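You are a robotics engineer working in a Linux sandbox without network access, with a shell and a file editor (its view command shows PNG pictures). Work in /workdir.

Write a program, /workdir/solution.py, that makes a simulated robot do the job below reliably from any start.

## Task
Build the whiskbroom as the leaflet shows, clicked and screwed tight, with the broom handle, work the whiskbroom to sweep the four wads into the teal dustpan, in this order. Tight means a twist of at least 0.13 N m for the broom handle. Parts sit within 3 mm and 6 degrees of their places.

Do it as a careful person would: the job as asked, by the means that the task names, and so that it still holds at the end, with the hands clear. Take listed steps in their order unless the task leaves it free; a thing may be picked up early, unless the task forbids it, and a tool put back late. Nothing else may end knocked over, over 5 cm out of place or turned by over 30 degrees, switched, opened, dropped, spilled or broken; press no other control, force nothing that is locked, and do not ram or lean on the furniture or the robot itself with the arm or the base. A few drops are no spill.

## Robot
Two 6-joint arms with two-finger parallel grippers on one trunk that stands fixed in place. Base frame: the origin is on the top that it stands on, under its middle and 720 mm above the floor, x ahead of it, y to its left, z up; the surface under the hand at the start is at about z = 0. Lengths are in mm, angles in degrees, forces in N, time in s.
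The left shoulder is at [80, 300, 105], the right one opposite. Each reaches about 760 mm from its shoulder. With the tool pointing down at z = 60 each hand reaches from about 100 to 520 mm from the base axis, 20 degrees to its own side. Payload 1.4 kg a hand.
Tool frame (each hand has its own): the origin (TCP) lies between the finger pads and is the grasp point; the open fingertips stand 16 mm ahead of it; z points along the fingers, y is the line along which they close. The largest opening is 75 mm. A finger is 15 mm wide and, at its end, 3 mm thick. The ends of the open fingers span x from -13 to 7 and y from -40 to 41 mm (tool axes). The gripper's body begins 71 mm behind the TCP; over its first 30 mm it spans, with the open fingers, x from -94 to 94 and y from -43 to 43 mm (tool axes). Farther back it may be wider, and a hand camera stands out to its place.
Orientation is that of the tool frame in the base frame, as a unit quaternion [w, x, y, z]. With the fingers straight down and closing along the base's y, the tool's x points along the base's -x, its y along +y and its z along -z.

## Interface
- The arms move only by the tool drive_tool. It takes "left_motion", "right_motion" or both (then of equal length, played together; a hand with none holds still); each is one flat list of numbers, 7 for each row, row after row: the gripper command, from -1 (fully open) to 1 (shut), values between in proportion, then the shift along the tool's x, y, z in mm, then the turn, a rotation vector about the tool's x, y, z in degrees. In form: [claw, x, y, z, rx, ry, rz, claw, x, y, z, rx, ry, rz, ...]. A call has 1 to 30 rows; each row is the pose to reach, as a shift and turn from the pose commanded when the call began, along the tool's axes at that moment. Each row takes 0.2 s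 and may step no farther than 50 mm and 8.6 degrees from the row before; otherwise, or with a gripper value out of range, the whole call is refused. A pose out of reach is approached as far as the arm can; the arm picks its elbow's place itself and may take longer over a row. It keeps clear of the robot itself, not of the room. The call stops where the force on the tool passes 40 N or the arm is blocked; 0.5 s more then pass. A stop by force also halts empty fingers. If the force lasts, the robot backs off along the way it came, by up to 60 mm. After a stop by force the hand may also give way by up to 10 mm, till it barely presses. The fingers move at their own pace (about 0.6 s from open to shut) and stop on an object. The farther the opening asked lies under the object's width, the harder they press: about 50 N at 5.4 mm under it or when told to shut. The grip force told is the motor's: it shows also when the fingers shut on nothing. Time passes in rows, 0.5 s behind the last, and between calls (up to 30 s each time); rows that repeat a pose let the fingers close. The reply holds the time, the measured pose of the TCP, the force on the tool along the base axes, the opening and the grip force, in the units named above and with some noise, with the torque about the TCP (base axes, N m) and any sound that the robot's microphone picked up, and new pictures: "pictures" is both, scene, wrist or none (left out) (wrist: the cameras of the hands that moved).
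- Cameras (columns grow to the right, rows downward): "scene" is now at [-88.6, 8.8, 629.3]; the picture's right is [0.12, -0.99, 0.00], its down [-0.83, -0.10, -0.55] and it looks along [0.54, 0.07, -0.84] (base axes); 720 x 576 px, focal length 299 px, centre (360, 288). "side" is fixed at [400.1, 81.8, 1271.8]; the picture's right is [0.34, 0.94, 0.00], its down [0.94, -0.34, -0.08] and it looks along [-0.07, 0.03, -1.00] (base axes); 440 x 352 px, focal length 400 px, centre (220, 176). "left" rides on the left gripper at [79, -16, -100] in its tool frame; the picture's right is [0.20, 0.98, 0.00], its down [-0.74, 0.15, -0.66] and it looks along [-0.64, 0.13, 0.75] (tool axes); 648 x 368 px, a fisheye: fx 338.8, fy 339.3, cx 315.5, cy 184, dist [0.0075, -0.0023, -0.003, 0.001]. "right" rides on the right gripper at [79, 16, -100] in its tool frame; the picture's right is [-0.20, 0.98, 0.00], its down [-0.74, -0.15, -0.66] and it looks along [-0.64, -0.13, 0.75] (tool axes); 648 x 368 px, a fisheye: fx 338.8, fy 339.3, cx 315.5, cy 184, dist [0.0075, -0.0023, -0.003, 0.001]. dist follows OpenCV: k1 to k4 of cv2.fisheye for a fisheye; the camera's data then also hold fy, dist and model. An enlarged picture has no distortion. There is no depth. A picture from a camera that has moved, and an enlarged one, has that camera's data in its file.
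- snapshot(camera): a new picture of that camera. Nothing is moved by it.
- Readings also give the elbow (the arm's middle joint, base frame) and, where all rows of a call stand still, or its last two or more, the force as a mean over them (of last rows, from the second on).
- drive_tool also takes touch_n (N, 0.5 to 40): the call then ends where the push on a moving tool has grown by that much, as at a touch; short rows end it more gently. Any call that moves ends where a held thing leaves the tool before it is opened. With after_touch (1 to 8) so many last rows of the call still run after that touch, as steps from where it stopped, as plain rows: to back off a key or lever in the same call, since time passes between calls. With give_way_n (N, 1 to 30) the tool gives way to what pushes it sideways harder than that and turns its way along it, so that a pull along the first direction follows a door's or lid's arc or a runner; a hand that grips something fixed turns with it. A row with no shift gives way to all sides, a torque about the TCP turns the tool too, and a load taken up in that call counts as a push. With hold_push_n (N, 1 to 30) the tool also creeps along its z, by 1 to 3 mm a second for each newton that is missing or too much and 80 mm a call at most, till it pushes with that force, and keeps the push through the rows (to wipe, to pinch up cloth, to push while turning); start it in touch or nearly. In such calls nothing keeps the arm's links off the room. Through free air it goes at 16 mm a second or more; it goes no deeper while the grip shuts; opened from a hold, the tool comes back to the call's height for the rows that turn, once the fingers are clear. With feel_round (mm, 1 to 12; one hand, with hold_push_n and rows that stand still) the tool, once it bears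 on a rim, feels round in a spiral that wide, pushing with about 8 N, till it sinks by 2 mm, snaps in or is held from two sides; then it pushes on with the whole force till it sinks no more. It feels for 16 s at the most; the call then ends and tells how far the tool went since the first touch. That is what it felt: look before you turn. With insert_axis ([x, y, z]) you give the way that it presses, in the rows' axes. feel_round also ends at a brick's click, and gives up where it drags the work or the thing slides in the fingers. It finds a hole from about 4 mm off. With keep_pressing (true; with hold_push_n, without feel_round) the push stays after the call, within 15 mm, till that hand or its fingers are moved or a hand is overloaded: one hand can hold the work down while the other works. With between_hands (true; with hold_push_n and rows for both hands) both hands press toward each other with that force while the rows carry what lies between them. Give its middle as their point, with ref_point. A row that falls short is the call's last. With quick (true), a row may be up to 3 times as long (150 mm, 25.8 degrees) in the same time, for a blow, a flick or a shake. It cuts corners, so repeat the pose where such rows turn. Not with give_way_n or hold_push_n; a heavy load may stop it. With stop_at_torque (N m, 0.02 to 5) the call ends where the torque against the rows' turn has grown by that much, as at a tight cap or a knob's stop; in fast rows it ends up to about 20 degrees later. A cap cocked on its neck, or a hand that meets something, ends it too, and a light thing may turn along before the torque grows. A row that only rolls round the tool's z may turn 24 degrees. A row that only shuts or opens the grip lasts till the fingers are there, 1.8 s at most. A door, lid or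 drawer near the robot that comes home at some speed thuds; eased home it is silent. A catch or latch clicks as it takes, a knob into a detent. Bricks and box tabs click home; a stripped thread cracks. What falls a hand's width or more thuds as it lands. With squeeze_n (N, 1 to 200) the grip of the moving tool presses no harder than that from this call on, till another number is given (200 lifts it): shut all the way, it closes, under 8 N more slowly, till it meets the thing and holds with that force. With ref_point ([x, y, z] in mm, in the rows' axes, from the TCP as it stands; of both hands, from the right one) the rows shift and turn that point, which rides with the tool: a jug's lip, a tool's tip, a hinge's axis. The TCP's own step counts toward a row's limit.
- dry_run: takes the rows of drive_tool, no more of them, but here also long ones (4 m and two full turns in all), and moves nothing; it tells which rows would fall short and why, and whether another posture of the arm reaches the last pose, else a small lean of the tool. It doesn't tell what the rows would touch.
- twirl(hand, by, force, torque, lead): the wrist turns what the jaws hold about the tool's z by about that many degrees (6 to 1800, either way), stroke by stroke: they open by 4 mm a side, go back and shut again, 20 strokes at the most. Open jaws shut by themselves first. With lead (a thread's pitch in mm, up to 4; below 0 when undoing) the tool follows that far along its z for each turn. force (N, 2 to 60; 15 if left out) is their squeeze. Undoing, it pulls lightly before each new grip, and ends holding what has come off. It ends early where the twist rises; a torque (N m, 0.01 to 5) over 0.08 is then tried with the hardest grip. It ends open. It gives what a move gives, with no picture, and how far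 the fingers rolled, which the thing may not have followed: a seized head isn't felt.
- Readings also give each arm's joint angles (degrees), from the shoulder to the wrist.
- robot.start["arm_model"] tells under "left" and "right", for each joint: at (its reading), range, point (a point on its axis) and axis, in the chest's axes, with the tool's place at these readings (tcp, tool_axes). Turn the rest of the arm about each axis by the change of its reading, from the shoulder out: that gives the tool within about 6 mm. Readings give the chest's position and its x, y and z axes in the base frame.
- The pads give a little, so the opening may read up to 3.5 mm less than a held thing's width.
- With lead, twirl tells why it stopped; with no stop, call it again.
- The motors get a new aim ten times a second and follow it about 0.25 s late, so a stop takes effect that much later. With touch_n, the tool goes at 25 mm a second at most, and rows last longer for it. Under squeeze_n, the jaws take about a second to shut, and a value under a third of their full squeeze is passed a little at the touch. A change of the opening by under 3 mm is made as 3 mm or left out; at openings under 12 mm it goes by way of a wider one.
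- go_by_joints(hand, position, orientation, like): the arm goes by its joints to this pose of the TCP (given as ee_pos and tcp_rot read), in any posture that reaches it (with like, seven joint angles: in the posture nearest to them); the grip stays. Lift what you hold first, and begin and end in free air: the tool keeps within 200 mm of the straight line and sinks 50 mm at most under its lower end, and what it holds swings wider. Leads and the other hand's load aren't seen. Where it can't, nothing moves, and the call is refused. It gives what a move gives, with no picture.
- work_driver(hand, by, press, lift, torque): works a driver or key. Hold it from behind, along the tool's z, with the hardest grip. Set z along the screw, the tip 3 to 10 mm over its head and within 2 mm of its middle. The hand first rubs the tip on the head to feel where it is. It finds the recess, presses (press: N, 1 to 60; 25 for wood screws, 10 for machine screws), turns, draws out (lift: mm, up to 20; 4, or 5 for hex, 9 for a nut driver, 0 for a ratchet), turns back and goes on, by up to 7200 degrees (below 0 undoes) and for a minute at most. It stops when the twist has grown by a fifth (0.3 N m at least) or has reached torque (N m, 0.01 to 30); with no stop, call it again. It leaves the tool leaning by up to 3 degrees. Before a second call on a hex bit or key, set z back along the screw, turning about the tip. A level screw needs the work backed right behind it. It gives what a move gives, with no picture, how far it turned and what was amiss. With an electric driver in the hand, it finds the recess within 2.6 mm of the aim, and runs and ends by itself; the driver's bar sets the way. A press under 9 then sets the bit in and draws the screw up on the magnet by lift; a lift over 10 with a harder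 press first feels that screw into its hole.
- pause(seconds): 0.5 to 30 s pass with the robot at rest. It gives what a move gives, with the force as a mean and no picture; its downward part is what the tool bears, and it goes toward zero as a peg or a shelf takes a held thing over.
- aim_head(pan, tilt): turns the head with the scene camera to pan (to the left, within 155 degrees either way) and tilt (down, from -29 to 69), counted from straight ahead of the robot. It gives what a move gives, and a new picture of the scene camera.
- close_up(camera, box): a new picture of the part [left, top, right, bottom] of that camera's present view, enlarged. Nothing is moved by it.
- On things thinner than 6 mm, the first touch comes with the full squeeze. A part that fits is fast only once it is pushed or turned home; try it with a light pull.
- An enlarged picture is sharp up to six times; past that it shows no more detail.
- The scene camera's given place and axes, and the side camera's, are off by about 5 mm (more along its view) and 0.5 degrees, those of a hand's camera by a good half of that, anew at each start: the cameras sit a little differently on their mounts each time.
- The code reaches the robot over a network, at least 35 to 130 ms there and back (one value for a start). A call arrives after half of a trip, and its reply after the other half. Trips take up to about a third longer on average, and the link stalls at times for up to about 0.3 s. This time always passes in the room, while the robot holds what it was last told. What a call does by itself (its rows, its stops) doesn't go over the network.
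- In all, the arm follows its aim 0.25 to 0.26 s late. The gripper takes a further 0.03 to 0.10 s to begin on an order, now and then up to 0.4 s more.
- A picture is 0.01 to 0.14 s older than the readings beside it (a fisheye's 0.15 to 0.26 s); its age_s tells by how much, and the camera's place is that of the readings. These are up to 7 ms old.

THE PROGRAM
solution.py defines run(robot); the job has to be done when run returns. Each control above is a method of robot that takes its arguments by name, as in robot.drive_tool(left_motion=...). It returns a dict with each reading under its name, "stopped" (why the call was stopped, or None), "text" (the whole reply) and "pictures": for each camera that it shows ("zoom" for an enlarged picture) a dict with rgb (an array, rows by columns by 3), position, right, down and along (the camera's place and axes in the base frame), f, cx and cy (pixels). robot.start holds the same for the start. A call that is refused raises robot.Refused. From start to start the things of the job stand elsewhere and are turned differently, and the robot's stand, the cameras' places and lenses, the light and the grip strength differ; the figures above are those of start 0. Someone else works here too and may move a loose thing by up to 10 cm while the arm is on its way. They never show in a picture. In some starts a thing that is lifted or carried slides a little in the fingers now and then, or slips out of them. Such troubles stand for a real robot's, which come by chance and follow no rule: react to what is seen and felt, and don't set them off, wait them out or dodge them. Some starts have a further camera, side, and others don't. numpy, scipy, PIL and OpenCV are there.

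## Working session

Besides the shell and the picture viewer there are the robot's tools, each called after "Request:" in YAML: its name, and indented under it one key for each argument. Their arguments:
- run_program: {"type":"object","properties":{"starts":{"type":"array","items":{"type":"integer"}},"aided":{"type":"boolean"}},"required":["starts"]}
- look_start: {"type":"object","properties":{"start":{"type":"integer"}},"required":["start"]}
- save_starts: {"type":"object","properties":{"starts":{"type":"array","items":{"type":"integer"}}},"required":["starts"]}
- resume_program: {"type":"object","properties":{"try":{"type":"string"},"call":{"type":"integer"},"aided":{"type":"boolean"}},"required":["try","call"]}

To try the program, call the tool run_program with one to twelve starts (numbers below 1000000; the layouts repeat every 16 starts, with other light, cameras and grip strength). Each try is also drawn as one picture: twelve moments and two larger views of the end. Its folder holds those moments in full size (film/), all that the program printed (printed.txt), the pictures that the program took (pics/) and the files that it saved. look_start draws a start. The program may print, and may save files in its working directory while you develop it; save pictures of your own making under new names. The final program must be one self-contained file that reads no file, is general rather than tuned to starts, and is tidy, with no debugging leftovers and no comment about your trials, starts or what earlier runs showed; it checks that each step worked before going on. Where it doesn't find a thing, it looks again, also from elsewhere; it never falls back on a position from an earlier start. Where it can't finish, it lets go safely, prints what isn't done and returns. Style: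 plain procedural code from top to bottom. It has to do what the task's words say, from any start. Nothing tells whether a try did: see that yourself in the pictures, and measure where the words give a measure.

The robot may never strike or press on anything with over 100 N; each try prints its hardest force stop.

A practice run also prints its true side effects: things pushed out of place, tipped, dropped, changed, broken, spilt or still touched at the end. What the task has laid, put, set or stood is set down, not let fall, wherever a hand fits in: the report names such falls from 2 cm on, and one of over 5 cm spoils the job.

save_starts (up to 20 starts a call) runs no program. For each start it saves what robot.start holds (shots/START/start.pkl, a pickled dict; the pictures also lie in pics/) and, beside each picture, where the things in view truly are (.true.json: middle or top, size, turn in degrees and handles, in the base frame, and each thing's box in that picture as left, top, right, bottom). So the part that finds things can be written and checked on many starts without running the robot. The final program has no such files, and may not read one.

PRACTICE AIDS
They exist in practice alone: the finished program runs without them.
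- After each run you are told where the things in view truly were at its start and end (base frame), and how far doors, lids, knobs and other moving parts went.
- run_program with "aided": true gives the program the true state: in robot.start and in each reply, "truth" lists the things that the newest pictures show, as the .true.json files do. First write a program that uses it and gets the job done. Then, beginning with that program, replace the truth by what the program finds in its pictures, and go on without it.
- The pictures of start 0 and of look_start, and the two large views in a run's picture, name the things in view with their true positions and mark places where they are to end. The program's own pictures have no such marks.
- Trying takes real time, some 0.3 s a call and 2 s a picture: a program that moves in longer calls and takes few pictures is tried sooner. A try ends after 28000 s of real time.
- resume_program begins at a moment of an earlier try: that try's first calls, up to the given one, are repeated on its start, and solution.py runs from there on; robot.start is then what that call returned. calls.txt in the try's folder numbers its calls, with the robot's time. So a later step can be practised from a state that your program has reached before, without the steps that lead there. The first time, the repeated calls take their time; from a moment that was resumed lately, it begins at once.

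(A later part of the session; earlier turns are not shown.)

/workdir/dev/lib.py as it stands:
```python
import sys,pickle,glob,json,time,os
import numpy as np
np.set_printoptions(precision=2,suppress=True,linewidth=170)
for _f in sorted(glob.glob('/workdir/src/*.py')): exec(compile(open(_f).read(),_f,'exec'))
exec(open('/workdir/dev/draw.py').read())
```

Request:
run_program:
  starts: [262,275,282,283]
  aided: true

```text
start 262: the program ran to its end; ended at 640 s after 327 calls; force stops 0; side effects: none; picture: runs/051_start262/film.png
truly, at the start (base frame, mm): bristle bar middle [402.0, 38.0, 95.0], turned -89.0 degrees; broom collar middle [236.0, -156.0, 15.0], turned -89.0 degrees; grip sleeve middle [340.0, -225.0, 33.0], turned -168.0 degrees; bristle tuft middle [357.0, 312.0, 58.0], turned -89.0 degrees; bristle tuft middle [358.0, 252.0, 58.0], turned -89.0 degrees; bristle tuft middle [359.0, 192.0, 58.0], turned -89.0 degrees; bristle tuft middle [247.0, 310.0, 58.0], turned -89.0 degrees; bristle tuft middle [248.0, 250.0, 58.0], turned -89.0 degrees; bristle tuft middle [249.0, 190.0, 58.0], turned -89.0 degrees; broom shoulder middle [235.0, -283.0, 15.0], turned -169.0 degrees; broom handle middle [311.0, -154.0, 67.0], turned -89.0 degrees; hanging cap middle [406.0, -138.0, 22.0], turned -139.0 degrees; teal dustpan middle [531.0, 523.0, 32.0], turned -165.0 degrees; orange tissue wad middle [338.0, 445.0, 13.0], turned 174.0 degrees; red tissue wad middle [247.0, 420.0, 13.0], turned 9.0 degrees; whiskbroom leaflet middle [601.0, -188.0, 133.0], turned -91.0 degrees
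truly, at the end (base frame, mm): bristle bar middle [402.0, 38.0, 95.0], turned -89.0 degrees; broom collar middle [236.0, -156.0, 15.0], turned -89.0 degrees; grip sleeve middle [340.0, -225.0, 33.0], turned -168.0 degrees; bristle tuft middle [357.0, 312.0, 58.0], turned -89.0 degrees; bristle tuft middle [358.0, 252.0, 58.0], turned -89.0 degrees; bristle tuft middle [359.0, 192.0, 58.0], turned -89.0 degrees; bristle tuft middle [247.0, 310.0, 58.0], turned -89.0 degrees; bristle tuft middle [403.0, 0.0, 65.0], turned -89.0 degrees; bristle tuft middle [403.0, 25.0, 65.0], turned 91.0 degrees; broom shoulder middle [235.0, -283.0, 15.0], turned -169.0 degrees; broom handle middle [311.0, -154.0, 67.0], turned -89.0 degrees; hanging cap middle [406.0, -138.0, 22.0], turned -139.0 degrees; teal dustpan middle [531.0, 523.0, 32.0], turned -165.0 degrees; orange tissue wad middle [338.0, 445.0, 13.0], turned 174.0 degrees; purple tissue wad middle [337.0, 527.0, 14.0], turned -17.0 degrees; green tissue wad middle [250.0, 524.0, 13.0], turned -5.0 degrees

start 275: the program ran to its end; ended at 680 s after 341 calls; force stops 0; side effects: none; picture: runs/051_start275/film.png
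truly, at the start (base frame, mm): bristle bar middle [432.0, 39.0, 95.0], turned -91.0 degrees; broom collar middle [286.0, -171.0, 15.0], turned -57.0 degrees; grip sleeve middle [365.0, -240.0, 33.0], turned 150.0 degrees; bristle tuft middle [397.0, 314.0, 58.0], turned -91.0 degrees; bristle tuft middle [396.0, 254.0, 58.0], turned -91.0 degrees; bristle tuft middle [395.0, 194.0, 58.0], turned -91.0 degrees; bristle tuft middle [288.0, 317.0, 58.0], turned -91.0 degrees; bristle tuft middle [286.0, 257.0, 58.0], turned -91.0 degrees; bristle tuft middle [285.0, 197.0, 58.0], turned -91.0 degrees; broom shoulder middle [435.0, -205.0, 23.0], turned 94.0 degrees; broom handle middle [333.0, -149.0, 67.0], turned -91.0 degrees; hanging cap middle [276.0, -287.0, 9.0], turned -160.0 degrees; teal dustpan middle [557.0, 549.0, 32.0], turned 97.0 degrees; orange tissue wad middle [364.0, 452.0, 13.0], turned 167.0 degrees; red tissue wad middle [288.0, 438.0, 13.0], turned 27.0 degrees; green tissue wad middle [295.0, 512.0, 13.0], turned 8.0 degrees
truly, at the end (base frame, mm): bristle bar middle [432.0, 38.0, 95.0], turned -91.0 degrees; broom collar middle [286.0, -171.0, 15.0], turned -57.0 degrees; grip sleeve middle [365.0, -240.0, 33.0], turned 150.0 degrees; bristle tuft middle [398.0, 314.0, 58.0], turned -91.0 degrees; bristle tuft middle [396.0, 254.0, 58.0], turned -91.0 degrees; bristle tuft middle [395.0, 194.0, 58.0], turned -91.0 degrees; bristle tuft middle [288.0, 317.0, 58.0], turned -91.0 degrees; bristle tuft middle [431.0, 0.0, 65.0], turned -92.0 degrees; bristle tuft middle [431.0, 26.0, 65.0], turned -91.0 degrees; broom shoulder middle [435.0, -205.0, 23.0], turned 94.0 degrees; broom handle middle [333.0, -149.0, 67.0], turned -91.0 degrees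; hanging cap middle [276.0, -287.0, 9.0], turned -160.0 degrees; teal dustpan middle [557.0, 549.0, 32.0], turned 97.0 degrees; green tissue wad middle [295.0, 512.0, 13.0], turned 8.0 degrees; orange tissue wad middle [364.0, 452.0, 13.0], turned 167.0 degrees; red tissue wad middle [288.0, 438.0, 13.0], turned 27.0 degrees

start 282: the program ran to its end; ended at 1123 s after 571 calls; force stops 0; side effects: none; picture: runs/051_start282/film.png
truly, at the start (base frame, mm): bristle bar middle [408.0, 56.0, 95.0], turned -89.0 degrees; broom collar middle [390.0, -324.0, 6.0], turned -37.0 degrees; grip sleeve middle [465.0, -206.0, 12.0], turned 91.0 degrees; bristle tuft middle [365.0, 331.0, 58.0], turned -89.0 degrees; bristle tuft middle [366.0, 271.0, 58.0], turned -89.0 degrees; bristle tuft middle [366.0, 211.0, 58.0], turned -89.0 degrees; bristle tuft middle [255.0, 330.0, 58.0], turned -89.0 degrees; bristle tuft middle [256.0, 270.0, 58.0], turned -89.0 degrees; bristle tuft middle [256.0, 210.0, 58.0], turned -89.0 degrees; broom shoulder middle [251.0, -133.0, 23.0], turned -96.0 degrees; broom handle middle [315.0, -135.0, 67.0], turned -89.0 degrees; hanging cap middle [338.0, -350.0, 13.0], turned -75.0 degrees; teal dustpan middle [518.0, 510.0, 32.0], turned 166.0 degrees; orange tissue wad middle [327.0, 423.0, 13.0], turned 163.0 degrees; small yellow t-shirt middle [606.0, 229.0, 32.0], its own corners (two of the hem, then the upper outer ends) [[527.0, 225.0, 1.0], [599.0, 233.0, 1.0], [655.0, 131.0, 1.0], [551.0, 306.0, 1.0]], the middle of its top edge [690.0, 206.0, 5.0], 21% lying open; red tissue wad middle [235.0, 442.0, 13.0], turned -29.0 degrees
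truly, at the end (base frame, mm): bristle bar middle [408.0, 57.0, 95.0], turned -90.0 degrees; broom collar middle [390.0, -324.0, 6.0], turned -37.0 degrees; grip sleeve middle [465.0, -206.0, 12.0], turned 91.0 degrees; bristle tuft middle [365.0, 331.0, 58.0], turned -89.0 degrees; bristle tuft middle [366.0, 271.0, 58.0], turned -89.0 degrees; bristle tuft middle [367.0, 211.0, 58.0], turned -89.0 degrees; bristle tuft middle [255.0, 330.0, 58.0], turned -89.0 degrees; bristle tuft middle [409.0, 19.0, 65.0], turned -90.0 degrees; bristle tuft middle [408.0, 44.0, 65.0], turned 90.0 degrees; broom shoulder middle [251.0, -133.0, 23.0], turned -96.0 degrees; broom handle middle [315.0, -135.0, 67.0], turned -89.0 degrees; hanging cap middle [338.0, -350.0, 13.0], turned -75.0 degrees; teal dustpan middle [518.0, 510.0, 32.0], turned 166.0 degrees; purple tissue wad middle [329.0, 522.0, 14.0], turned 6.0 degrees; orange tissue wad middle [327.0, 423.0, 13.0], turned 163.0 degrees; green tissue wad middle [237.0, 514.0, 13.0], turned 6.0 degrees

start 283: the program ran to its end; ended at 1040 s after 521 calls; force stops 0; side effects: none; picture: runs/051_start283/film.png
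truly, at the start (base frame, mm): bristle bar middle [448.0, -8.0, 95.0], turned -93.0 degrees; broom collar middle [275.0, -251.0, 15.0], turned 21.0 degrees; grip sleeve middle [422.0, -350.0, 24.0], turned -143.0 degrees; bristle tuft middle [421.0, 269.0, 58.0], turned -93.0 degrees; bristle tuft middle [419.0, 209.0, 58.0], turned -93.0 degrees; bristle tuft middle [416.0, 149.0, 58.0], turned -93.0 degrees; bristle tuft middle [312.0, 274.0, 58.0], turned -93.0 degrees; bristle tuft middle [309.0, 214.0, 58.0], turned -93.0 degrees; bristle tuft middle [306.0, 155.0, 58.0], turned -93.0 degrees; broom shoulder middle [437.0, -206.0, 23.0], turned -121.0 degrees; broom handle middle [344.0, -193.0, 67.0], turned -93.0 degrees; hanging cap middle [332.0, -313.0, 18.0], turned 48.0 degrees; teal dustpan middle [577.0, 426.0, 32.0], turned -177.0 degrees; orange tissue wad middle [377.0, 406.0, 13.0], turned 156.0 degrees; red tissue wad middle [290.0, 414.0, 13.0], turned 9.0 degrees; purple tissue wad middle [374.0, 475.0, 14.0], turned -18.0 degrees
truly, at the end (base frame, mm): bristle bar middle [448.0, -7.0, 95.0], turned -92.0 degrees; broom collar middle [275.0, -251.0, 15.0], turned 21.0 degrees; grip sleeve middle [422.0, -350.0, 24.0], turned -143.0 degrees; bristle tuft middle [421.0, 269.0, 58.0], turned -93.0 degrees; bristle tuft middle [419.0, 209.0, 58.0], turned -93.0 degrees; bristle tuft middle [416.0, 149.0, 58.0], turned -93.0 degrees; bristle tuft middle [445.0, -71.0, 65.0], turned -93.0 degrees; bristle tuft middle [446.0, -45.0, 65.0], turned 88.0 degrees; bristle tuft middle [448.0, -20.0, 65.0], turned 88.0 degrees; broom shoulder middle [437.0, -206.0, 23.0], turned -121.0 degrees; broom handle middle [344.0, -193.0, 67.0], turned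 -93.0 degrees; hanging cap middle [332.0, -313.0, 18.0], turned 48.0 degrees; teal dustpan middle [577.0, 426.0, 32.0], turned -177.0 degrees; green tissue wad middle [289.0, 470.0, 13.0], turned 10.0 degrees; purple tissue wad middle [374.0, 475.0, 14.0], turned -18.0 degrees; red tissue wad middle [290.0, 414.0, 13.0], turned 9.0 degrees
```

```bash
cd /workdir && for s in 262 275 282 283; do echo == $s; grep -E "TEST|PRINT|plan_pinch|PICKED|take |set_down|CHECKPOINT|HEARD|STOP|GAVE|ALL DONE|search|Error" runs/051_start$s/log.txt | cut -c1-190 | sed 's/np.float64//g; s/array//g' | awk 'NR>3' | head -75; done
```

```text
== 262
[70 t=152 cpu=34] CHECKPOINT ttuft 1 317 MB 11:21
[82 t=167 cpu=43] search tuft 1 
[83 t=178 cpu=44] plan_pinch left tuft 1 [-118.   40.   22.] -97 ('h83 l24 hi', 18, 'at', ([ 0.,  0., 40.]), 'skew', 0, 'roll 0.00')
[92 t=192 cpu=48] plan_pinch left tuft 1 [-118.   40.   21.] -97 ('h83 l24 hi', 18, 'at', ([ 0.,  0., 40.]), 'skew', 0, 'roll 0.00')
[99 t=207 cpu=48] take left tuft 1 [14.2, 75.0]
[108 t=228 cpu=49] set_down left 
[108 t=228 cpu=49] PICKED OUT tuft 1
[108 t=228 cpu=49] PRINT the tuft 1 had to be moved to a free place first 
[124 t=262 cpu=54] PRINT the tuft 1 is not where it was seen 
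[135 t=281 cpu=57] PRINT the tuft 1 is not where it was seen 
[152 t=307 cpu=62] search tuft 1 
[169 t=337 cpu=65] take right tuft 1 [29.3, 16.9]
[203 t=404 cpu=73] HEARD snap
[205 t=406 cpu=73] CHECKPOINT tuft 1 379 MB 11:26
[213 t=419 cpu=74] take left tuft 2 [23.6, 0.0]
[220 t=439 cpu=74] TEST tuft 2 roll
[221 t=440 cpu=74] CHECKPOINT ttuft 2 379 MB 11:27
[235 t=458 cpu=79] search tuft 2 
[236 t=464 cpu=80] plan_pinch right tuft 2 [-118.  -91.   17.] -157 ('h-67 l15 lo', 24, 'at', ([-3., -0., 75.]), 'skew', -1, 'roll -0.26')
[244 t=475 cpu=84] plan_pinch right tuft 2 [-117.  -91.   17.] -157 ('h-67 l15 lo', 24, 'at', ([-3., -0., 75.]), 'skew', -1, 'roll -0.26')
[251 t=488 cpu=84] take right tuft 2 [59.5, 21.9]
[259 t=502 cpu=85] set_down right 
[259 t=502 cpu=85] PICKED OUT tuft 2
[259 t=502 cpu=85] PRINT the tuft 2 had to be moved to a free place first 
[287 t=559 cpu=96] take left tuft 2 [23.4, 35.5]
[321 t=627 cpu=104] HEARD snap
[323 t=630 cpu=104] CHECKPOINT tuft 2 389 MB 11:32
[324 t=633 cpu=104] GAVE UP the left hand found no way to take the tuft 3
== 275
[69 t=150 cpu=34] CHECKPOINT ttuft 1 316 MB 11:21
[81 t=165 cpu=38] search tuft 1 
[82 t=171 cpu=39] plan_pinch left tuft 1 [-86.  80.  18.] 1 ('h31 l12 hi', 42, 'at', ([-0.,  4., 38.]), 'skew', 30, 'roll 0.00')
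[90 t=187 cpu=42] plan_pinch left tuft 1 [-86.  80.  17.] 0 ('h30 l12 hi', 41, 'at', ([-0.,  2., 56.]), 'skew', 30, 'roll 0.00')
[97 t=203 cpu=43] take left tuft 1 [19.6, 75.0]
[105 t=218 cpu=44] set_down left 
[105 t=218 cpu=44] PICKED OUT tuft 1
[105 t=218 cpu=44] PRINT the tuft 1 had to be moved to a free place first 
[127 t=259 cpu=48] take left tuft 1 [23.5, 75.0]
[136 t=279 cpu=50] set_down left 
[162 t=328 cpu=59] take left tuft 1 [23.3, 75.0]
[198 t=396 cpu=66] HEARD snap
[200 t=399 cpu=66] CHECKPOINT tuft 1 388 MB 11:26
[208 t=412 cpu=67] take left tuft 2 [23.5, 75.0]
[215 t=435 cpu=67] TEST tuft 2 square
[216 t=436 cpu=67] CHECKPOINT ttuft 2 388 MB 11:27
[229 t=454 cpu=72] search tuft 2 
[230 t=462 cpu=72] plan_pinch right tuft 2 [-136.  -72.   17.] -170 ('h10 l0 lo', 21, 'at', ([-0., -0., 58.]), 'skew', 0, 'roll 0.00')
[238 t=475 cpu=75] PRINT neither hand found a way to take the tuft 2 
[253 t=500 cpu=80] search tuft 2 
[254 t=508 cpu=81] plan_pinch right tuft 2 [-56. -74.  17.] -171 ('h9 l36 lo', 24, 'at', ([-1.,  0., 75.]), 'skew', 0, 'roll 0.00')
[263 t=524 cpu=85] plan_pinch right tuft 2 [-56. -74.  17.] -172 ('h8 l36 lo', 24, 'at', ([-1.,  0., 75.]), 'skew', 0, 'roll 0.00')
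[270 t=540 cpu=85] take right tuft 2 [59.6, 23.3]
[278 t=558 cpu=86] set_down right 
[278 t=558 cpu=86] PICKED OUT tuft 2
[278 t=558 cpu=86] PRINT the tuft 2 had to be moved to a free place first 
[307 t=604 cpu=98] take right tuft 2 [59.6, 23.3]
[336 t=671 cpu=106] HEARD snap
[338 t=673 cpu=106] CHECKPOINT tuft 2 388 MB 11:32
[339 t=677 cpu=107] GAVE UP the left hand found no way to take the tuft 3
== 282
[68 t=147 cpu=39] CHECKPOINT ttuft 1 318 MB 11:20
[200 t=383 cpu=105] PRINT the tuft 1 was not found 
[279 t=522 cpu=151] search tuft 1 
[280 t=528 cpu=152] plan_pinch left tuft 1 [-83.  12.  17.] 74 ('h-106 l0 lo', 22, 'at', ([-0.,  0., 40.]), 'skew', 0, 'roll 0.00')
[290 t=544 cpu=156] PRINT neither hand found a way to take the tuft 1 
[317 t=598 cpu=176] search tuft 1 
[318 t=607 cpu=177] plan_pinch left tuft 1 [-84.  12.  18.] 72 ('h72 l12 hi', 23, 'at', ([-0.,  0., 40.]), 'skew', 0, 'roll 0.00')
[334 t=638 cpu=191] plan_pinch left tuft 1 [-85.  12.  17.] 72 ('h-108 l0 lo', 22, 'at', ([-0.,  0., 40.]), 'skew', 0, 'roll 0.00')
[343 t=658 cpu=191] take left tuft 1 [19.7, 75.0]
[351 t=673 cpu=193] set_down left 
[351 t=673 cpu=193] PICKED OUT tuft 1
[351 t=673 cpu=193] PRINT the tuft 1 had to be moved to a free place first 
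[377 t=730 cpu=205] take left tuft 1 [23.5, 75.0]
[386 t=751 cpu=206] set_down left 
[403 t=782 cpu=212] take left tuft 1 [23.5, 75.0]
[429 t=839 cpu=223] HEARD snap
[431 t=842 cpu=224] CHECKPOINT tuft 1 396 MB 11:36
[439 t=855 cpu=224] take left tuft 2 [23.5, 75.0]
[445 t=870 cpu=225] TEST tuft 2 roll
[446 t=871 cpu=225] CHECKPOINT ttuft 2 401 MB 11:37
[459 t=889 cpu=233] search tuft 2 
[460 t=896 cpu=234] plan_pinch left tuft 2 [-44.   3.  18.] 55 ('h-35 l15 lo', 24, 'at', ([-3.,  0., 40.]), 'skew', 0, 'roll 0.26')
[469 t=914 cpu=242] plan_pinch left tuft 2 [-44.   3.  17.] 55 ('h-35 l15 lo', 24, 'at', ([-5.,  0., 41.]), 'skew', 1, 'roll 0.26')
[476 t=927 cpu=242] take left tuft 2 [20.7, 75.0]
[484 t=942 cpu=244] set_down left 
[484 t=942 cpu=244] PICKED OUT tuft 2
[484 t=942 cpu=244] PRINT the tuft 2 had to be moved to a free place first 
[504 t=988 cpu=252] take left tuft 2 [23.5, 75.0]
[514 t=1014 cpu=254] set_down left 
[532 t=1046 cpu=260] take left tuft 2 [23.1, 75.0]
[565 t=1109 cpu=269] HEARD snap
[567 t=1112 cpu=269] CHECKPOINT tuft 2 410 MB 11:42
[568 t=1116 cpu=270] GAVE UP the left hand found no way to take the tuft 3
== 283
[72 t=159 cpu=40] CHECKPOINT ttuft 1 315 MB 11:21
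[85 t=175 cpu=49] search tuft 1 
[86 t=187 cpu=50] plan_pinch left tuft 1 [-61.  59.  19.] 85 ('h70 l24 hi', 33, 'at', ([ 0., -3., 57.]), 'skew', -15, 'roll 0.00')
[98 t=208 cpu=56] PRINT neither hand found a way to take the tuft 1 
[155 t=311 cpu=88] search tuft 1 
[156 t=320 cpu=89] plan_pinch left tuft 1 [-60.  59.  17.] 86 ('h56 l24 hi', 48, 'at', ([-0., -5., 72.]), 'skew', -30, 'roll 0.00')
[172 t=350 cpu=101] plan_pinch left tuft 1 [-61.  59.  17.] 84 ('h-96 l0 lo', 23, 'at', ([-0.,  0., 23.]), 'skew', 0, 'roll 0.00')
[182 t=373 cpu=102] take left tuft 1 [19.9, 75.0]
[190 t=389 cpu=103] set_down left 
[190 t=389 cpu=103] PICKED OUT tuft 1
[190 t=389 cpu=103] PRINT the tuft 1 had to be moved to a free place first 
[214 t=436 cpu=109] take left tuft 1 [23.6, 75.0]
[223 t=456 cpu=110] set_down left 
[240 t=484 cpu=114] take left tuft 1 [23.4, 75.0]
[268 t=538 cpu=120] HEARD snap
[270 t=541 cpu=120] CHECKPOINT tuft 1 392 MB 11:30
[280 t=556 cpu=121] take left tuft 2 [23.6, 75.0]
[286 t=574 cpu=121] TEST tuft 2 skew
[287 t=575 cpu=121] CHECKPOINT ttuft 2 392 MB 11:30
[299 t=592 cpu=126] search tuft 2 
[300 t=599 cpu=127] plan_pinch right tuft 2 [-92. -46.  17.] -114 ('h96 l0 lo', 38, 'at', ([-0.,  2., 39.]), 'skew', 30, 'roll 0.00')
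[309 t=614 cpu=131] plan_pinch right tuft 2 [-92. -46.  17.] -114 ('h96 l0 lo', 38, 'at', ([-0.,  2., 39.]), 'skew', 30, 'roll 0.00')
[316 t=626 cpu=132] take right tuft 2 [60.4, 19.9]
[325 t=648 cpu=134] set_down right 
[325 t=648 cpu=134] PICKED OUT tuft 2
[325 t=648 cpu=134] PRINT the tuft 2 had to be moved to a free place first 
[351 t=697 cpu=148] take right tuft 2 [60.4, 23.4]
[404 t=803 cpu=162] HEARD snap
[406 t=806 cpu=162] CHECKPOINT tuft 2 408 MB 11:36
[414 t=819 cpu=163] take left tuft 3 [23.6, 0.0]
[421 t=843 cpu=165] TEST tuft 3 roll
[422 t=844 cpu=165] CHECKPOINT ttuft 3 408 MB 11:36
[434 t=858 cpu=172] search tuft 3 
[435 t=866 cpu=173] plan_pinch right tuft 3 [-113.  -31.   19.] -123 ('h-33 l15 lo', 14, 'at', ([ 0.,  0., 58.]), 'skew', -1, 'roll -0.26')
[444 t=880 cpu=178] plan_pinch right tuft 3 [-113.  -30.   22.] -122 ('h-32 l15 lo', 14, 'at', ([ 1.,  0., 40.]), 'skew', 0, 'roll -0.26')
[451 t=894 cpu=178] take right tuft 3 [60.4, 10.1]
[459 t=908 cpu=180] set_down right 
[459 t=908 cpu=180] PICKED OUT tuft 3
[459 t=908 cpu=180] PRINT the tuft 3 had to be moved to a free place first 
[478 t=942 cpu=185] take right tuft 3 [60.4, 16.9]
[516 t=1032 cpu=196] HEARD snap
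[518 t=1034 cpu=196] CHECKPOINT tuft 3 408 MB 11:41
[518 t=1034 cpu=196] ALL DONE
```

```bash
cd /workdir && sed -n '/ttuft 1/,/PICKED/p' runs/051_start282/log.txt | cut -c1-170 | sed 's/np.float64//g; s/array//g' | head -60; echo; sed -n '/ttuft 1/,/PICKED/p' runs/051_start283/log.txt | cut -c1-170 | sed 's/np.float64//g; s/array//g' | head -30; echo;  sed -n '/PICKED OUT tuft 1/,/take right/p' runs/051_start262/log.txt | cut -c1-170 | sed 's/np.float64//g; s/array//g' | head -30; cat dev/sv.py; python dev/sv.py 051_start282 69 98 0.6 3
```

```text
[68 t=147 cpu=39] CHECKPOINT ttuft 1 318 MB 11:20
[80 t=162 cpu=43] best_pose tuft 1 (([-98.3, -33.7,  19.4]), 'tilt', 95, 'yaw', -55, (0.25))
[80 t=162 cpu=45] best_pose tuft 1 (([-97.3, -33.5,  18.6]), 'tilt', 94, 'yaw', 162, (0.17))
[80 t=162 cpu=47] best_pose tuft 1 (([-97.3, -32.7,   3.7]), 'tilt', 89, 'yaw', 163, (0.22))
[80 t=162 cpu=48] best_pose tuft 1 (([-118. ,   62.1,    8.3]), 'tilt', 0, 'yaw', 159, (0.0))
[93 t=182 cpu=52] best_pose tuft 1 (([155.8, 120.5,  -1. ]), 'tilt', 0, 'yaw', 20, (0.21))
[93 t=182 cpu=53] best_pose tuft 1 (([155.7, 120.5,  -1. ]), 'tilt', 0, 'yaw', 22, (0.21))
[93 t=182 cpu=54] best_pose tuft 1 (([128.8, 150.5,  -1. ]), 'tilt', 0, 'yaw', 20, (0.19))
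[93 t=182 cpu=55] best_pose tuft 1 (([188.2, 116.9,  23. ]), 'tilt', 44, 'yaw', 14, (0.04))
[105 t=202 cpu=59] best_pose tuft 1 (([ 101.9, -185. ,   44.1]), 'tilt', 92, 'yaw', 3, (0.12))
[105 t=202 cpu=60] best_pose tuft 1 (([ 103. , -181. ,   46.6]), 'tilt', 87, 'yaw', 0, (0.27))
[105 t=202 cpu=62] best_pose tuft 1 (([-78.1, 101.4,   8.3]), 'tilt', 0, 'yaw', 40, (0.0))
[105 t=202 cpu=63] best_pose tuft 1 (([  98.5, -211. ,   39.3]), 'tilt', 94, 'yaw', -155, (0.04))
[132 t=245 cpu=69] best_pose tuft 1 (([151.5, 116.5,   4.8]), 'tilt', 20, 'yaw', 29, (0.29))
[132 t=245 cpu=70] best_pose tuft 1 (([149.2, 118. ,   6.8]), 'tilt', 16, 'yaw', 35, (0.25))
[132 t=245 cpu=71] best_pose tuft 1 (([145.5, 123.3,   8. ]), 'tilt', 65, 'yaw', -50, (0.31))
[132 t=245 cpu=72] best_pose tuft 1 (([151.8, 118.1,   3.7]), 'tilt', 15, 'yaw', 27, (0.31))
[159 t=302 cpu=81] best_pose tuft 1 (([ 123.4, -176.7,   12.2]), 'tilt', 90, 'yaw', 15, (0.29))
[159 t=302 cpu=82] best_pose tuft 1 (([ 103.4, -351. ,   47.6]), 'tilt', 111, 'yaw', 171, (0.32))
[159 t=302 cpu=83] best_pose tuft 1 (([ 122.3, -177.2,   12.2]), 'tilt', 90, 'yaw', 18, (0.29))
[159 t=302 cpu=84] best_pose tuft 1 (([ 120.9, -177.6,   12.2]), 'tilt', 90, 'yaw', 18, (0.29))
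[185 t=349 cpu=91] best_pose tuft 1 (([-78.2, 362.8,  18.5]), 'tilt', 159, 'yaw', 141, (-0.04))
[185 t=349 cpu=93] best_pose tuft 1 (([-81.4, 367.8,  23.4]), 'tilt', 158, 'yaw', 107, (-0.01))
[185 t=349 cpu=94] best_pose tuft 1 (([-69.8, 376.5,  11.7]), 'tilt', 93, 'yaw', -42, (0.01))
[185 t=349 cpu=96] best_pose tuft 1 (([-88.1, 359.1,  13.8]), 'tilt', 102, 'yaw', 115, (-0.02))
[200 t=383 cpu=102] best_pose tuft 1 (([ -8.4, 445.6,  -1. ]), 'tilt', 0, 'yaw', 100, (0.0))
[200 t=383 cpu=103] best_pose tuft 1 (([-14.2, 439.7,  -1. ]), 'tilt', 0, 'yaw', 100, (0.0))
[200 t=383 cpu=104] best_pose tuft 1 (([ 57.2, 356.1,  -1. ]), 'tilt', 0, 'yaw', 102, (0.0))
[200 t=383 cpu=105] best_pose tuft 1 (([105.1, 296.2,  -1. ]), 'tilt', 0, 'yaw', 100, (0.0))
[200 t=383 cpu=105] PRINT the tuft 1 was not found 
[201 t=389 cpu=105] get_clear left None
[202 t=390 cpu=105] get_clear right None
[215 t=410 cpu=111] best_pose tuft 1 (([-102.2,  -32.7,    8.7]), 'tilt', 93, 'yaw', 161, (0.18))
[215 t=410 cpu=112] best_pose tuft 1 (([-28.6,  56.1,   8.3]), 'tilt', 0, 'yaw', 60, (0.0))
[215 t=410 cpu=114] best_pose tuft 1 (([-98.8, -31.6,   0.1]), 'tilt', 84, 'yaw', 161, (0.19))
[215 t=410 cpu=116] best_pose tuft 1 (([-97.2, -33.9,  15.6]), 'tilt', 100, 'yaw', 167, (0.21))
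[227 t=431 cpu=121] best_pose tuft 1 (([122.7, 140.9,  12. ]), 'tilt', 31, 'yaw', 70, (0.11))
[227 t=431 cpu=122] best_pose tuft 1 (([123.6, 147.3,   4.3]), 'tilt', 27, 'yaw', 64, (0.22))
[227 t=431 cpu=123] best_pose tuft 1 (([119.3, 162.3,  11.7]), 'tilt', 88, 'yaw', 62, (0.35))
[227 t=431 cpu=124] best_pose tuft 1 (([114.3, 217.9,  -0.4]), 'tilt', 3, 'yaw', 42, (0.32))
[240 t=450 cpu=129] best_pose tuft 1 (([ 124.4, -193.9,   19.1]), 'tilt', 92, 'yaw', 2, (0.27))
[240 t=450 cpu=131] best_pose tuft 1 (([ 106.6, -183. ,   33.2]), 'tilt', 78, 'yaw', -11, (0.31))
[240 t=450 cpu=132] best_pose tuft 1 (([  97.4, -178.5,   52.9]), 'tilt', 87, 'yaw', 178, (0.3))
[240 t=450 cpu=133] best_pose tuft 1 (([ 113.5, -189.8,   28.9]), 'tilt', 95, 'yaw', 11, (0.22))
[253 t=474 cpu=139] best_pose tuft 1 (([-84.8,  18.9,  38. ]), 'tilt', 125, 'yaw', 165, (-0.09))
[267 t=501 cpu=143] best_pose tuft 1 (([137.5, 114. ,  24.9]), 'tilt', 44, 'yaw', 168, (0.05))
[267 t=501 cpu=144] best_pose tuft 1 (([143.6, 115.9,  15. ]), 'tilt', 43, 'yaw', 27, (0.1))
[267 t=501 cpu=145] best_pose tuft 1 (([135.1, 116.4,  28.5]), 'tilt', 40, 'yaw', 40, (0.06))
[267 t=501 cpu=147] best_pose tuft 1 (([140.6, 131.8,  18.7]), 'tilt', 44, 'yaw', 5, (0.04))
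[279 t=522 cpu=151] best_pose tuft 1 (([-96.9, -35.2,  14.8]), 'tilt', 87, 'yaw', 64, (0.55))
[279 t=522 cpu=151] search tuft 1 
[280 t=528 cpu=152] plan_pinch left tuft 1 [-83.  12.  17.] 74 ('h-106 l0 lo', 22, 'at', ([-0.,  0., 40.]), 'skew', 0, 'roll 0.00')
[290 t=544 cpu=156] best_pose tuft 1 (([-103.1,  -34. ,   13. ]), 'tilt', 88, 'yaw', 159, (0.26))
[290 t=544 cpu=156] PRINT neither hand found a way to take the tuft 1 
[291 t=547 cpu=156] get_clear left None
[292 t=549 cpu=156] get_clear right None
[305 t=573 cpu=163] best_pose tuft 1 (([-93.7, -33.5,  -6.2]), 'tilt', 82, 'yaw', 162, (0.16))
[305 t=573 cpu=164] best_pose tuft 1 (([-94.6, -37.1,  -9.6]), 'tilt', 82, 'yaw', 163, (-0.0))
[305 t=573 cpu=166] best_pose tuft 1 (([ -80.4,  -53.6, -193.1]), 'tilt', 18, 'yaw', -46, (-0.17))
[305 t=573 cpu=167] best_pose tuft 1 (([ -1.8, -97.8,   8.3]), 'tilt', 0, 'yaw', 40, (0.0))

[72 t=159 cpu=40] CHECKPOINT ttuft 1 315 MB 11:21
[85 t=175 cpu=44] best_pose tuft 1 (([-64.3,  10.5,  19. ]), 'tilt', 90, 'yaw', -153, (0.49))
[85 t=175 cpu=45] best_pose tuft 1 (([-64.2,  12.2,  20.8]), 'tilt', 94, 'yaw', -179, (0.32))
[85 t=175 cpu=47] best_pose tuft 1 (([-64.8,  10.4,  16.2]), 'tilt', 87, 'yaw', 23, (0.5))
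[85 t=175 cpu=49] best_pose tuft 1 (([-65.4,   9.8,  22.1]), 'tilt', 93, 'yaw', 178, (0.38))
[85 t=175 cpu=49] search tuft 1 
[86 t=187 cpu=50] plan_pinch left tuft 1 [-61.  59.  19.] 85 ('h70 l24 hi', 33, 'at', ([ 0., -3., 57.]), 'skew', -15, 'roll 0.00')
[94 t=202 cpu=53] best_pose tuft 1 (([-66.1,  11. ,  16.7]), 'tilt', 89, 'yaw', 59, (0.55))
[98 t=208 cpu=56] best_pose tuft 1 (([-64.7,  10.7,  16.9]), 'tilt', 89, 'yaw', 153, (0.44))
[98 t=208 cpu=56] PRINT neither hand found a way to take the tuft 1 
[99 t=212 cpu=56] get_clear left None
[100 t=213 cpu=56] get_clear right None
[115 t=238 cpu=61] best_pose tuft 1 (([-62.5,  15.7,  27.5]), 'tilt', 113, 'yaw', -178, (-0.01))
[115 t=238 cpu=62] best_pose tuft 1 (([-21.1, 117.2,   8.3]), 'tilt', 0, 'yaw', 159, (0.0))
[115 t=238 cpu=64] best_pose tuft 1 (([-64.5,  13.1,   2.1]), 'tilt', 102, 'yaw', -3, (-0.02))
[115 t=238 cpu=65] best_pose tuft 1 (([-61.1,  69. ,  -4.1]), 'tilt', 95, 'yaw', 2, (-0.06))
[129 t=267 cpu=69] best_pose tuft 1 (([157.2, 131.8,   5.1]), 'tilt', 29, 'yaw', 5, (0.29))
[129 t=267 cpu=70] best_pose tuft 1 (([156.4, 134.5,   5.1]), 'tilt', 28, 'yaw', 9, (0.29))
[129 t=267 cpu=71] best_pose tuft 1 (([157.8, 132.6,   4.8]), 'tilt', 27, 'yaw', 14, (0.29))
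[129 t=267 cpu=72] best_pose tuft 1 (([142.1, 151. ,  13.1]), 'tilt', 47, 'yaw', -142, (0.2))
[142 t=286 cpu=76] best_pose tuft 1 (([149.1, 152.6,   4.9]), 'tilt', 58, 'yaw', 5, (0.28))
[142 t=286 cpu=77] best_pose tuft 1 (([145.1, 162.4,  16.2]), 'tilt', 64, 'yaw', 41, (0.21))
[142 t=286 cpu=78] best_pose tuft 1 (([144. , 147.4,  10.9]), 'tilt', 43, 'yaw', -164, (0.22))
[142 t=286 cpu=79] best_pose tuft 1 (([146.8, 152. ,   9.7]), 'tilt', 63, 'yaw', 21, (0.26))
[155 t=311 cpu=84] best_pose tuft 1 (([-61.3,  10.2,  14.9]), 'tilt', 86, 'yaw', 73, (0.48))
[155 t=311 cpu=85] best_pose tuft 1 (([-52.5,  76.8,   8.7]), 'tilt', 85, 'yaw', 174, (0.03))
[155 t=311 cpu=86] best_pose tuft 1 (([-59.6,   9.8,  15.9]), 'tilt', 88, 'yaw', 133, (0.45))
[155 t=311 cpu=88] best_pose tuft 1 (([-62.6,  10.2,  15. ]), 'tilt', 88, 'yaw', 106, (0.51))
[155 t=311 cpu=88] search tuft 1 
[156 t=320 cpu=89] plan_pinch left tuft 1 [-60.  59.  17.] 86 ('h56 l24 hi', 48, 'at', ([-0., -5., 72.]), 'skew', -30, 'roll 0.00')

[108 t=228 cpu=49] PICKED OUT tuft 1
[108 t=228 cpu=49] PRINT the tuft 1 had to be moved to a free place first 
[110 t=230 cpu=49] get_clear left None
[111 t=232 cpu=50] get_clear right None
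[112 t=238 cpu=50] plan_move right tuft 1 ('h4 l0 lo', (18.0), ([  0., -13.,  35.]), np.True_)
[112 t=238 cpu=50] plan_move left tuft 1 ('h-93 l0 lo', (18.0), ([-83.,  74.,  21.]), np.False_)
[120 t=253 cpu=53] best_pose tuft 1 (([-150.3,  -78. ,   21.1]), 'tilt', 89, 'yaw', 149, (0.74))
[120 t=253 cpu=53] plan_move right tuft 1 ('h34 l1 lo', (18.0), ([  0., -13.,  35.]), np.True_)
[124 t=262 cpu=54] PRINT the tuft 1 is not where it was seen 
[125 t=264 cpu=54] get_clear left None
[126 t=265 cpu=54] get_clear right None
[127 t=270 cpu=54] plan_move right tuft 1 ('h34 l1 lo', (18.0), ([  0., -13.,  35.]), np.True_)
[127 t=270 cpu=54] plan_move left tuft 1 ('h-109 l2 lo', (18.0), ([-83.,  74.,  21.]), np.False_)
[135 t=281 cpu=57] best_pose tuft 1 (([-122. ,  -24. ,  -58.6]), 'tilt', 29, 'yaw', -150, (0.02))
[135 t=281 cpu=57] PRINT the tuft 1 is not where it was seen 
[136 t=284 cpu=57] get_clear left None
[137 t=285 cpu=57] get_clear right None
[152 t=307 cpu=62] best_pose tuft 1 (([-189.9, -134.3,   22.5]), 'tilt', 91, 'yaw', 148, (0.63))
[152 t=307 cpu=62] search tuft 1 
[152 t=307 cpu=62] plan_move right tuft 1 ('h-127 l4 hi', (18.0), ([  0., -13.,  35.]), np.True_)
[153 t=315 cpu=62] plan_move left tuft 1 ('h-150 l1 lo', (18.0), ([-83.,  75.,  21.]), np.False_)
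[162 t=326 cpu=65] best_pose tuft 1 (([-188.8, -134.5,   21.1]), 'tilt', 89, 'yaw', 149, (0.69))
[162 t=326 cpu=65] plan_move right tuft 1 ('h-109 l2 hi', (18.0), ([ -0., -13.,  35.]), np.True_)
[168 t=336 cpu=65] settle 1 [-0.2  0.4 -0.5] [ 0.2  0.1 -0. ]
[169 t=337 cpu=65] take right tuft 1 [29.3, 16.9]
# sv RUN first-call last-call [scale] [cols] [raw]: views with overlays
exec(open('dev/lib.py').read())
V=load(sys.argv[1]); a,b=int(sys.argv[2]),int(sys.argv[3]); ims=[]
for v in V:
    if a<=v['n']<=b and (v['f']>480 or 'wide' in sys.argv):
        im=v['rgb'].copy()
        if 'raw' not in sys.argv:
            for n,p in v['things'].items():
                if n in PARTS: draw_part(im,v,n,p,(0,255,0))
            if 'held' in v: draw_part(im,v,*v['held'])
        cv2.putText(im,f"{v['n']} {v['hand']} {v.get('tag','')}",(5,25),0,.8,(255,255,0),2); ims.append(im)
sheet(ims,int(sys.argv[5]) if len(sys.argv)>5 else 3,'a',float(sys.argv[4]) if len(sys.argv)>4 else .6); print(len(ims))
3
```

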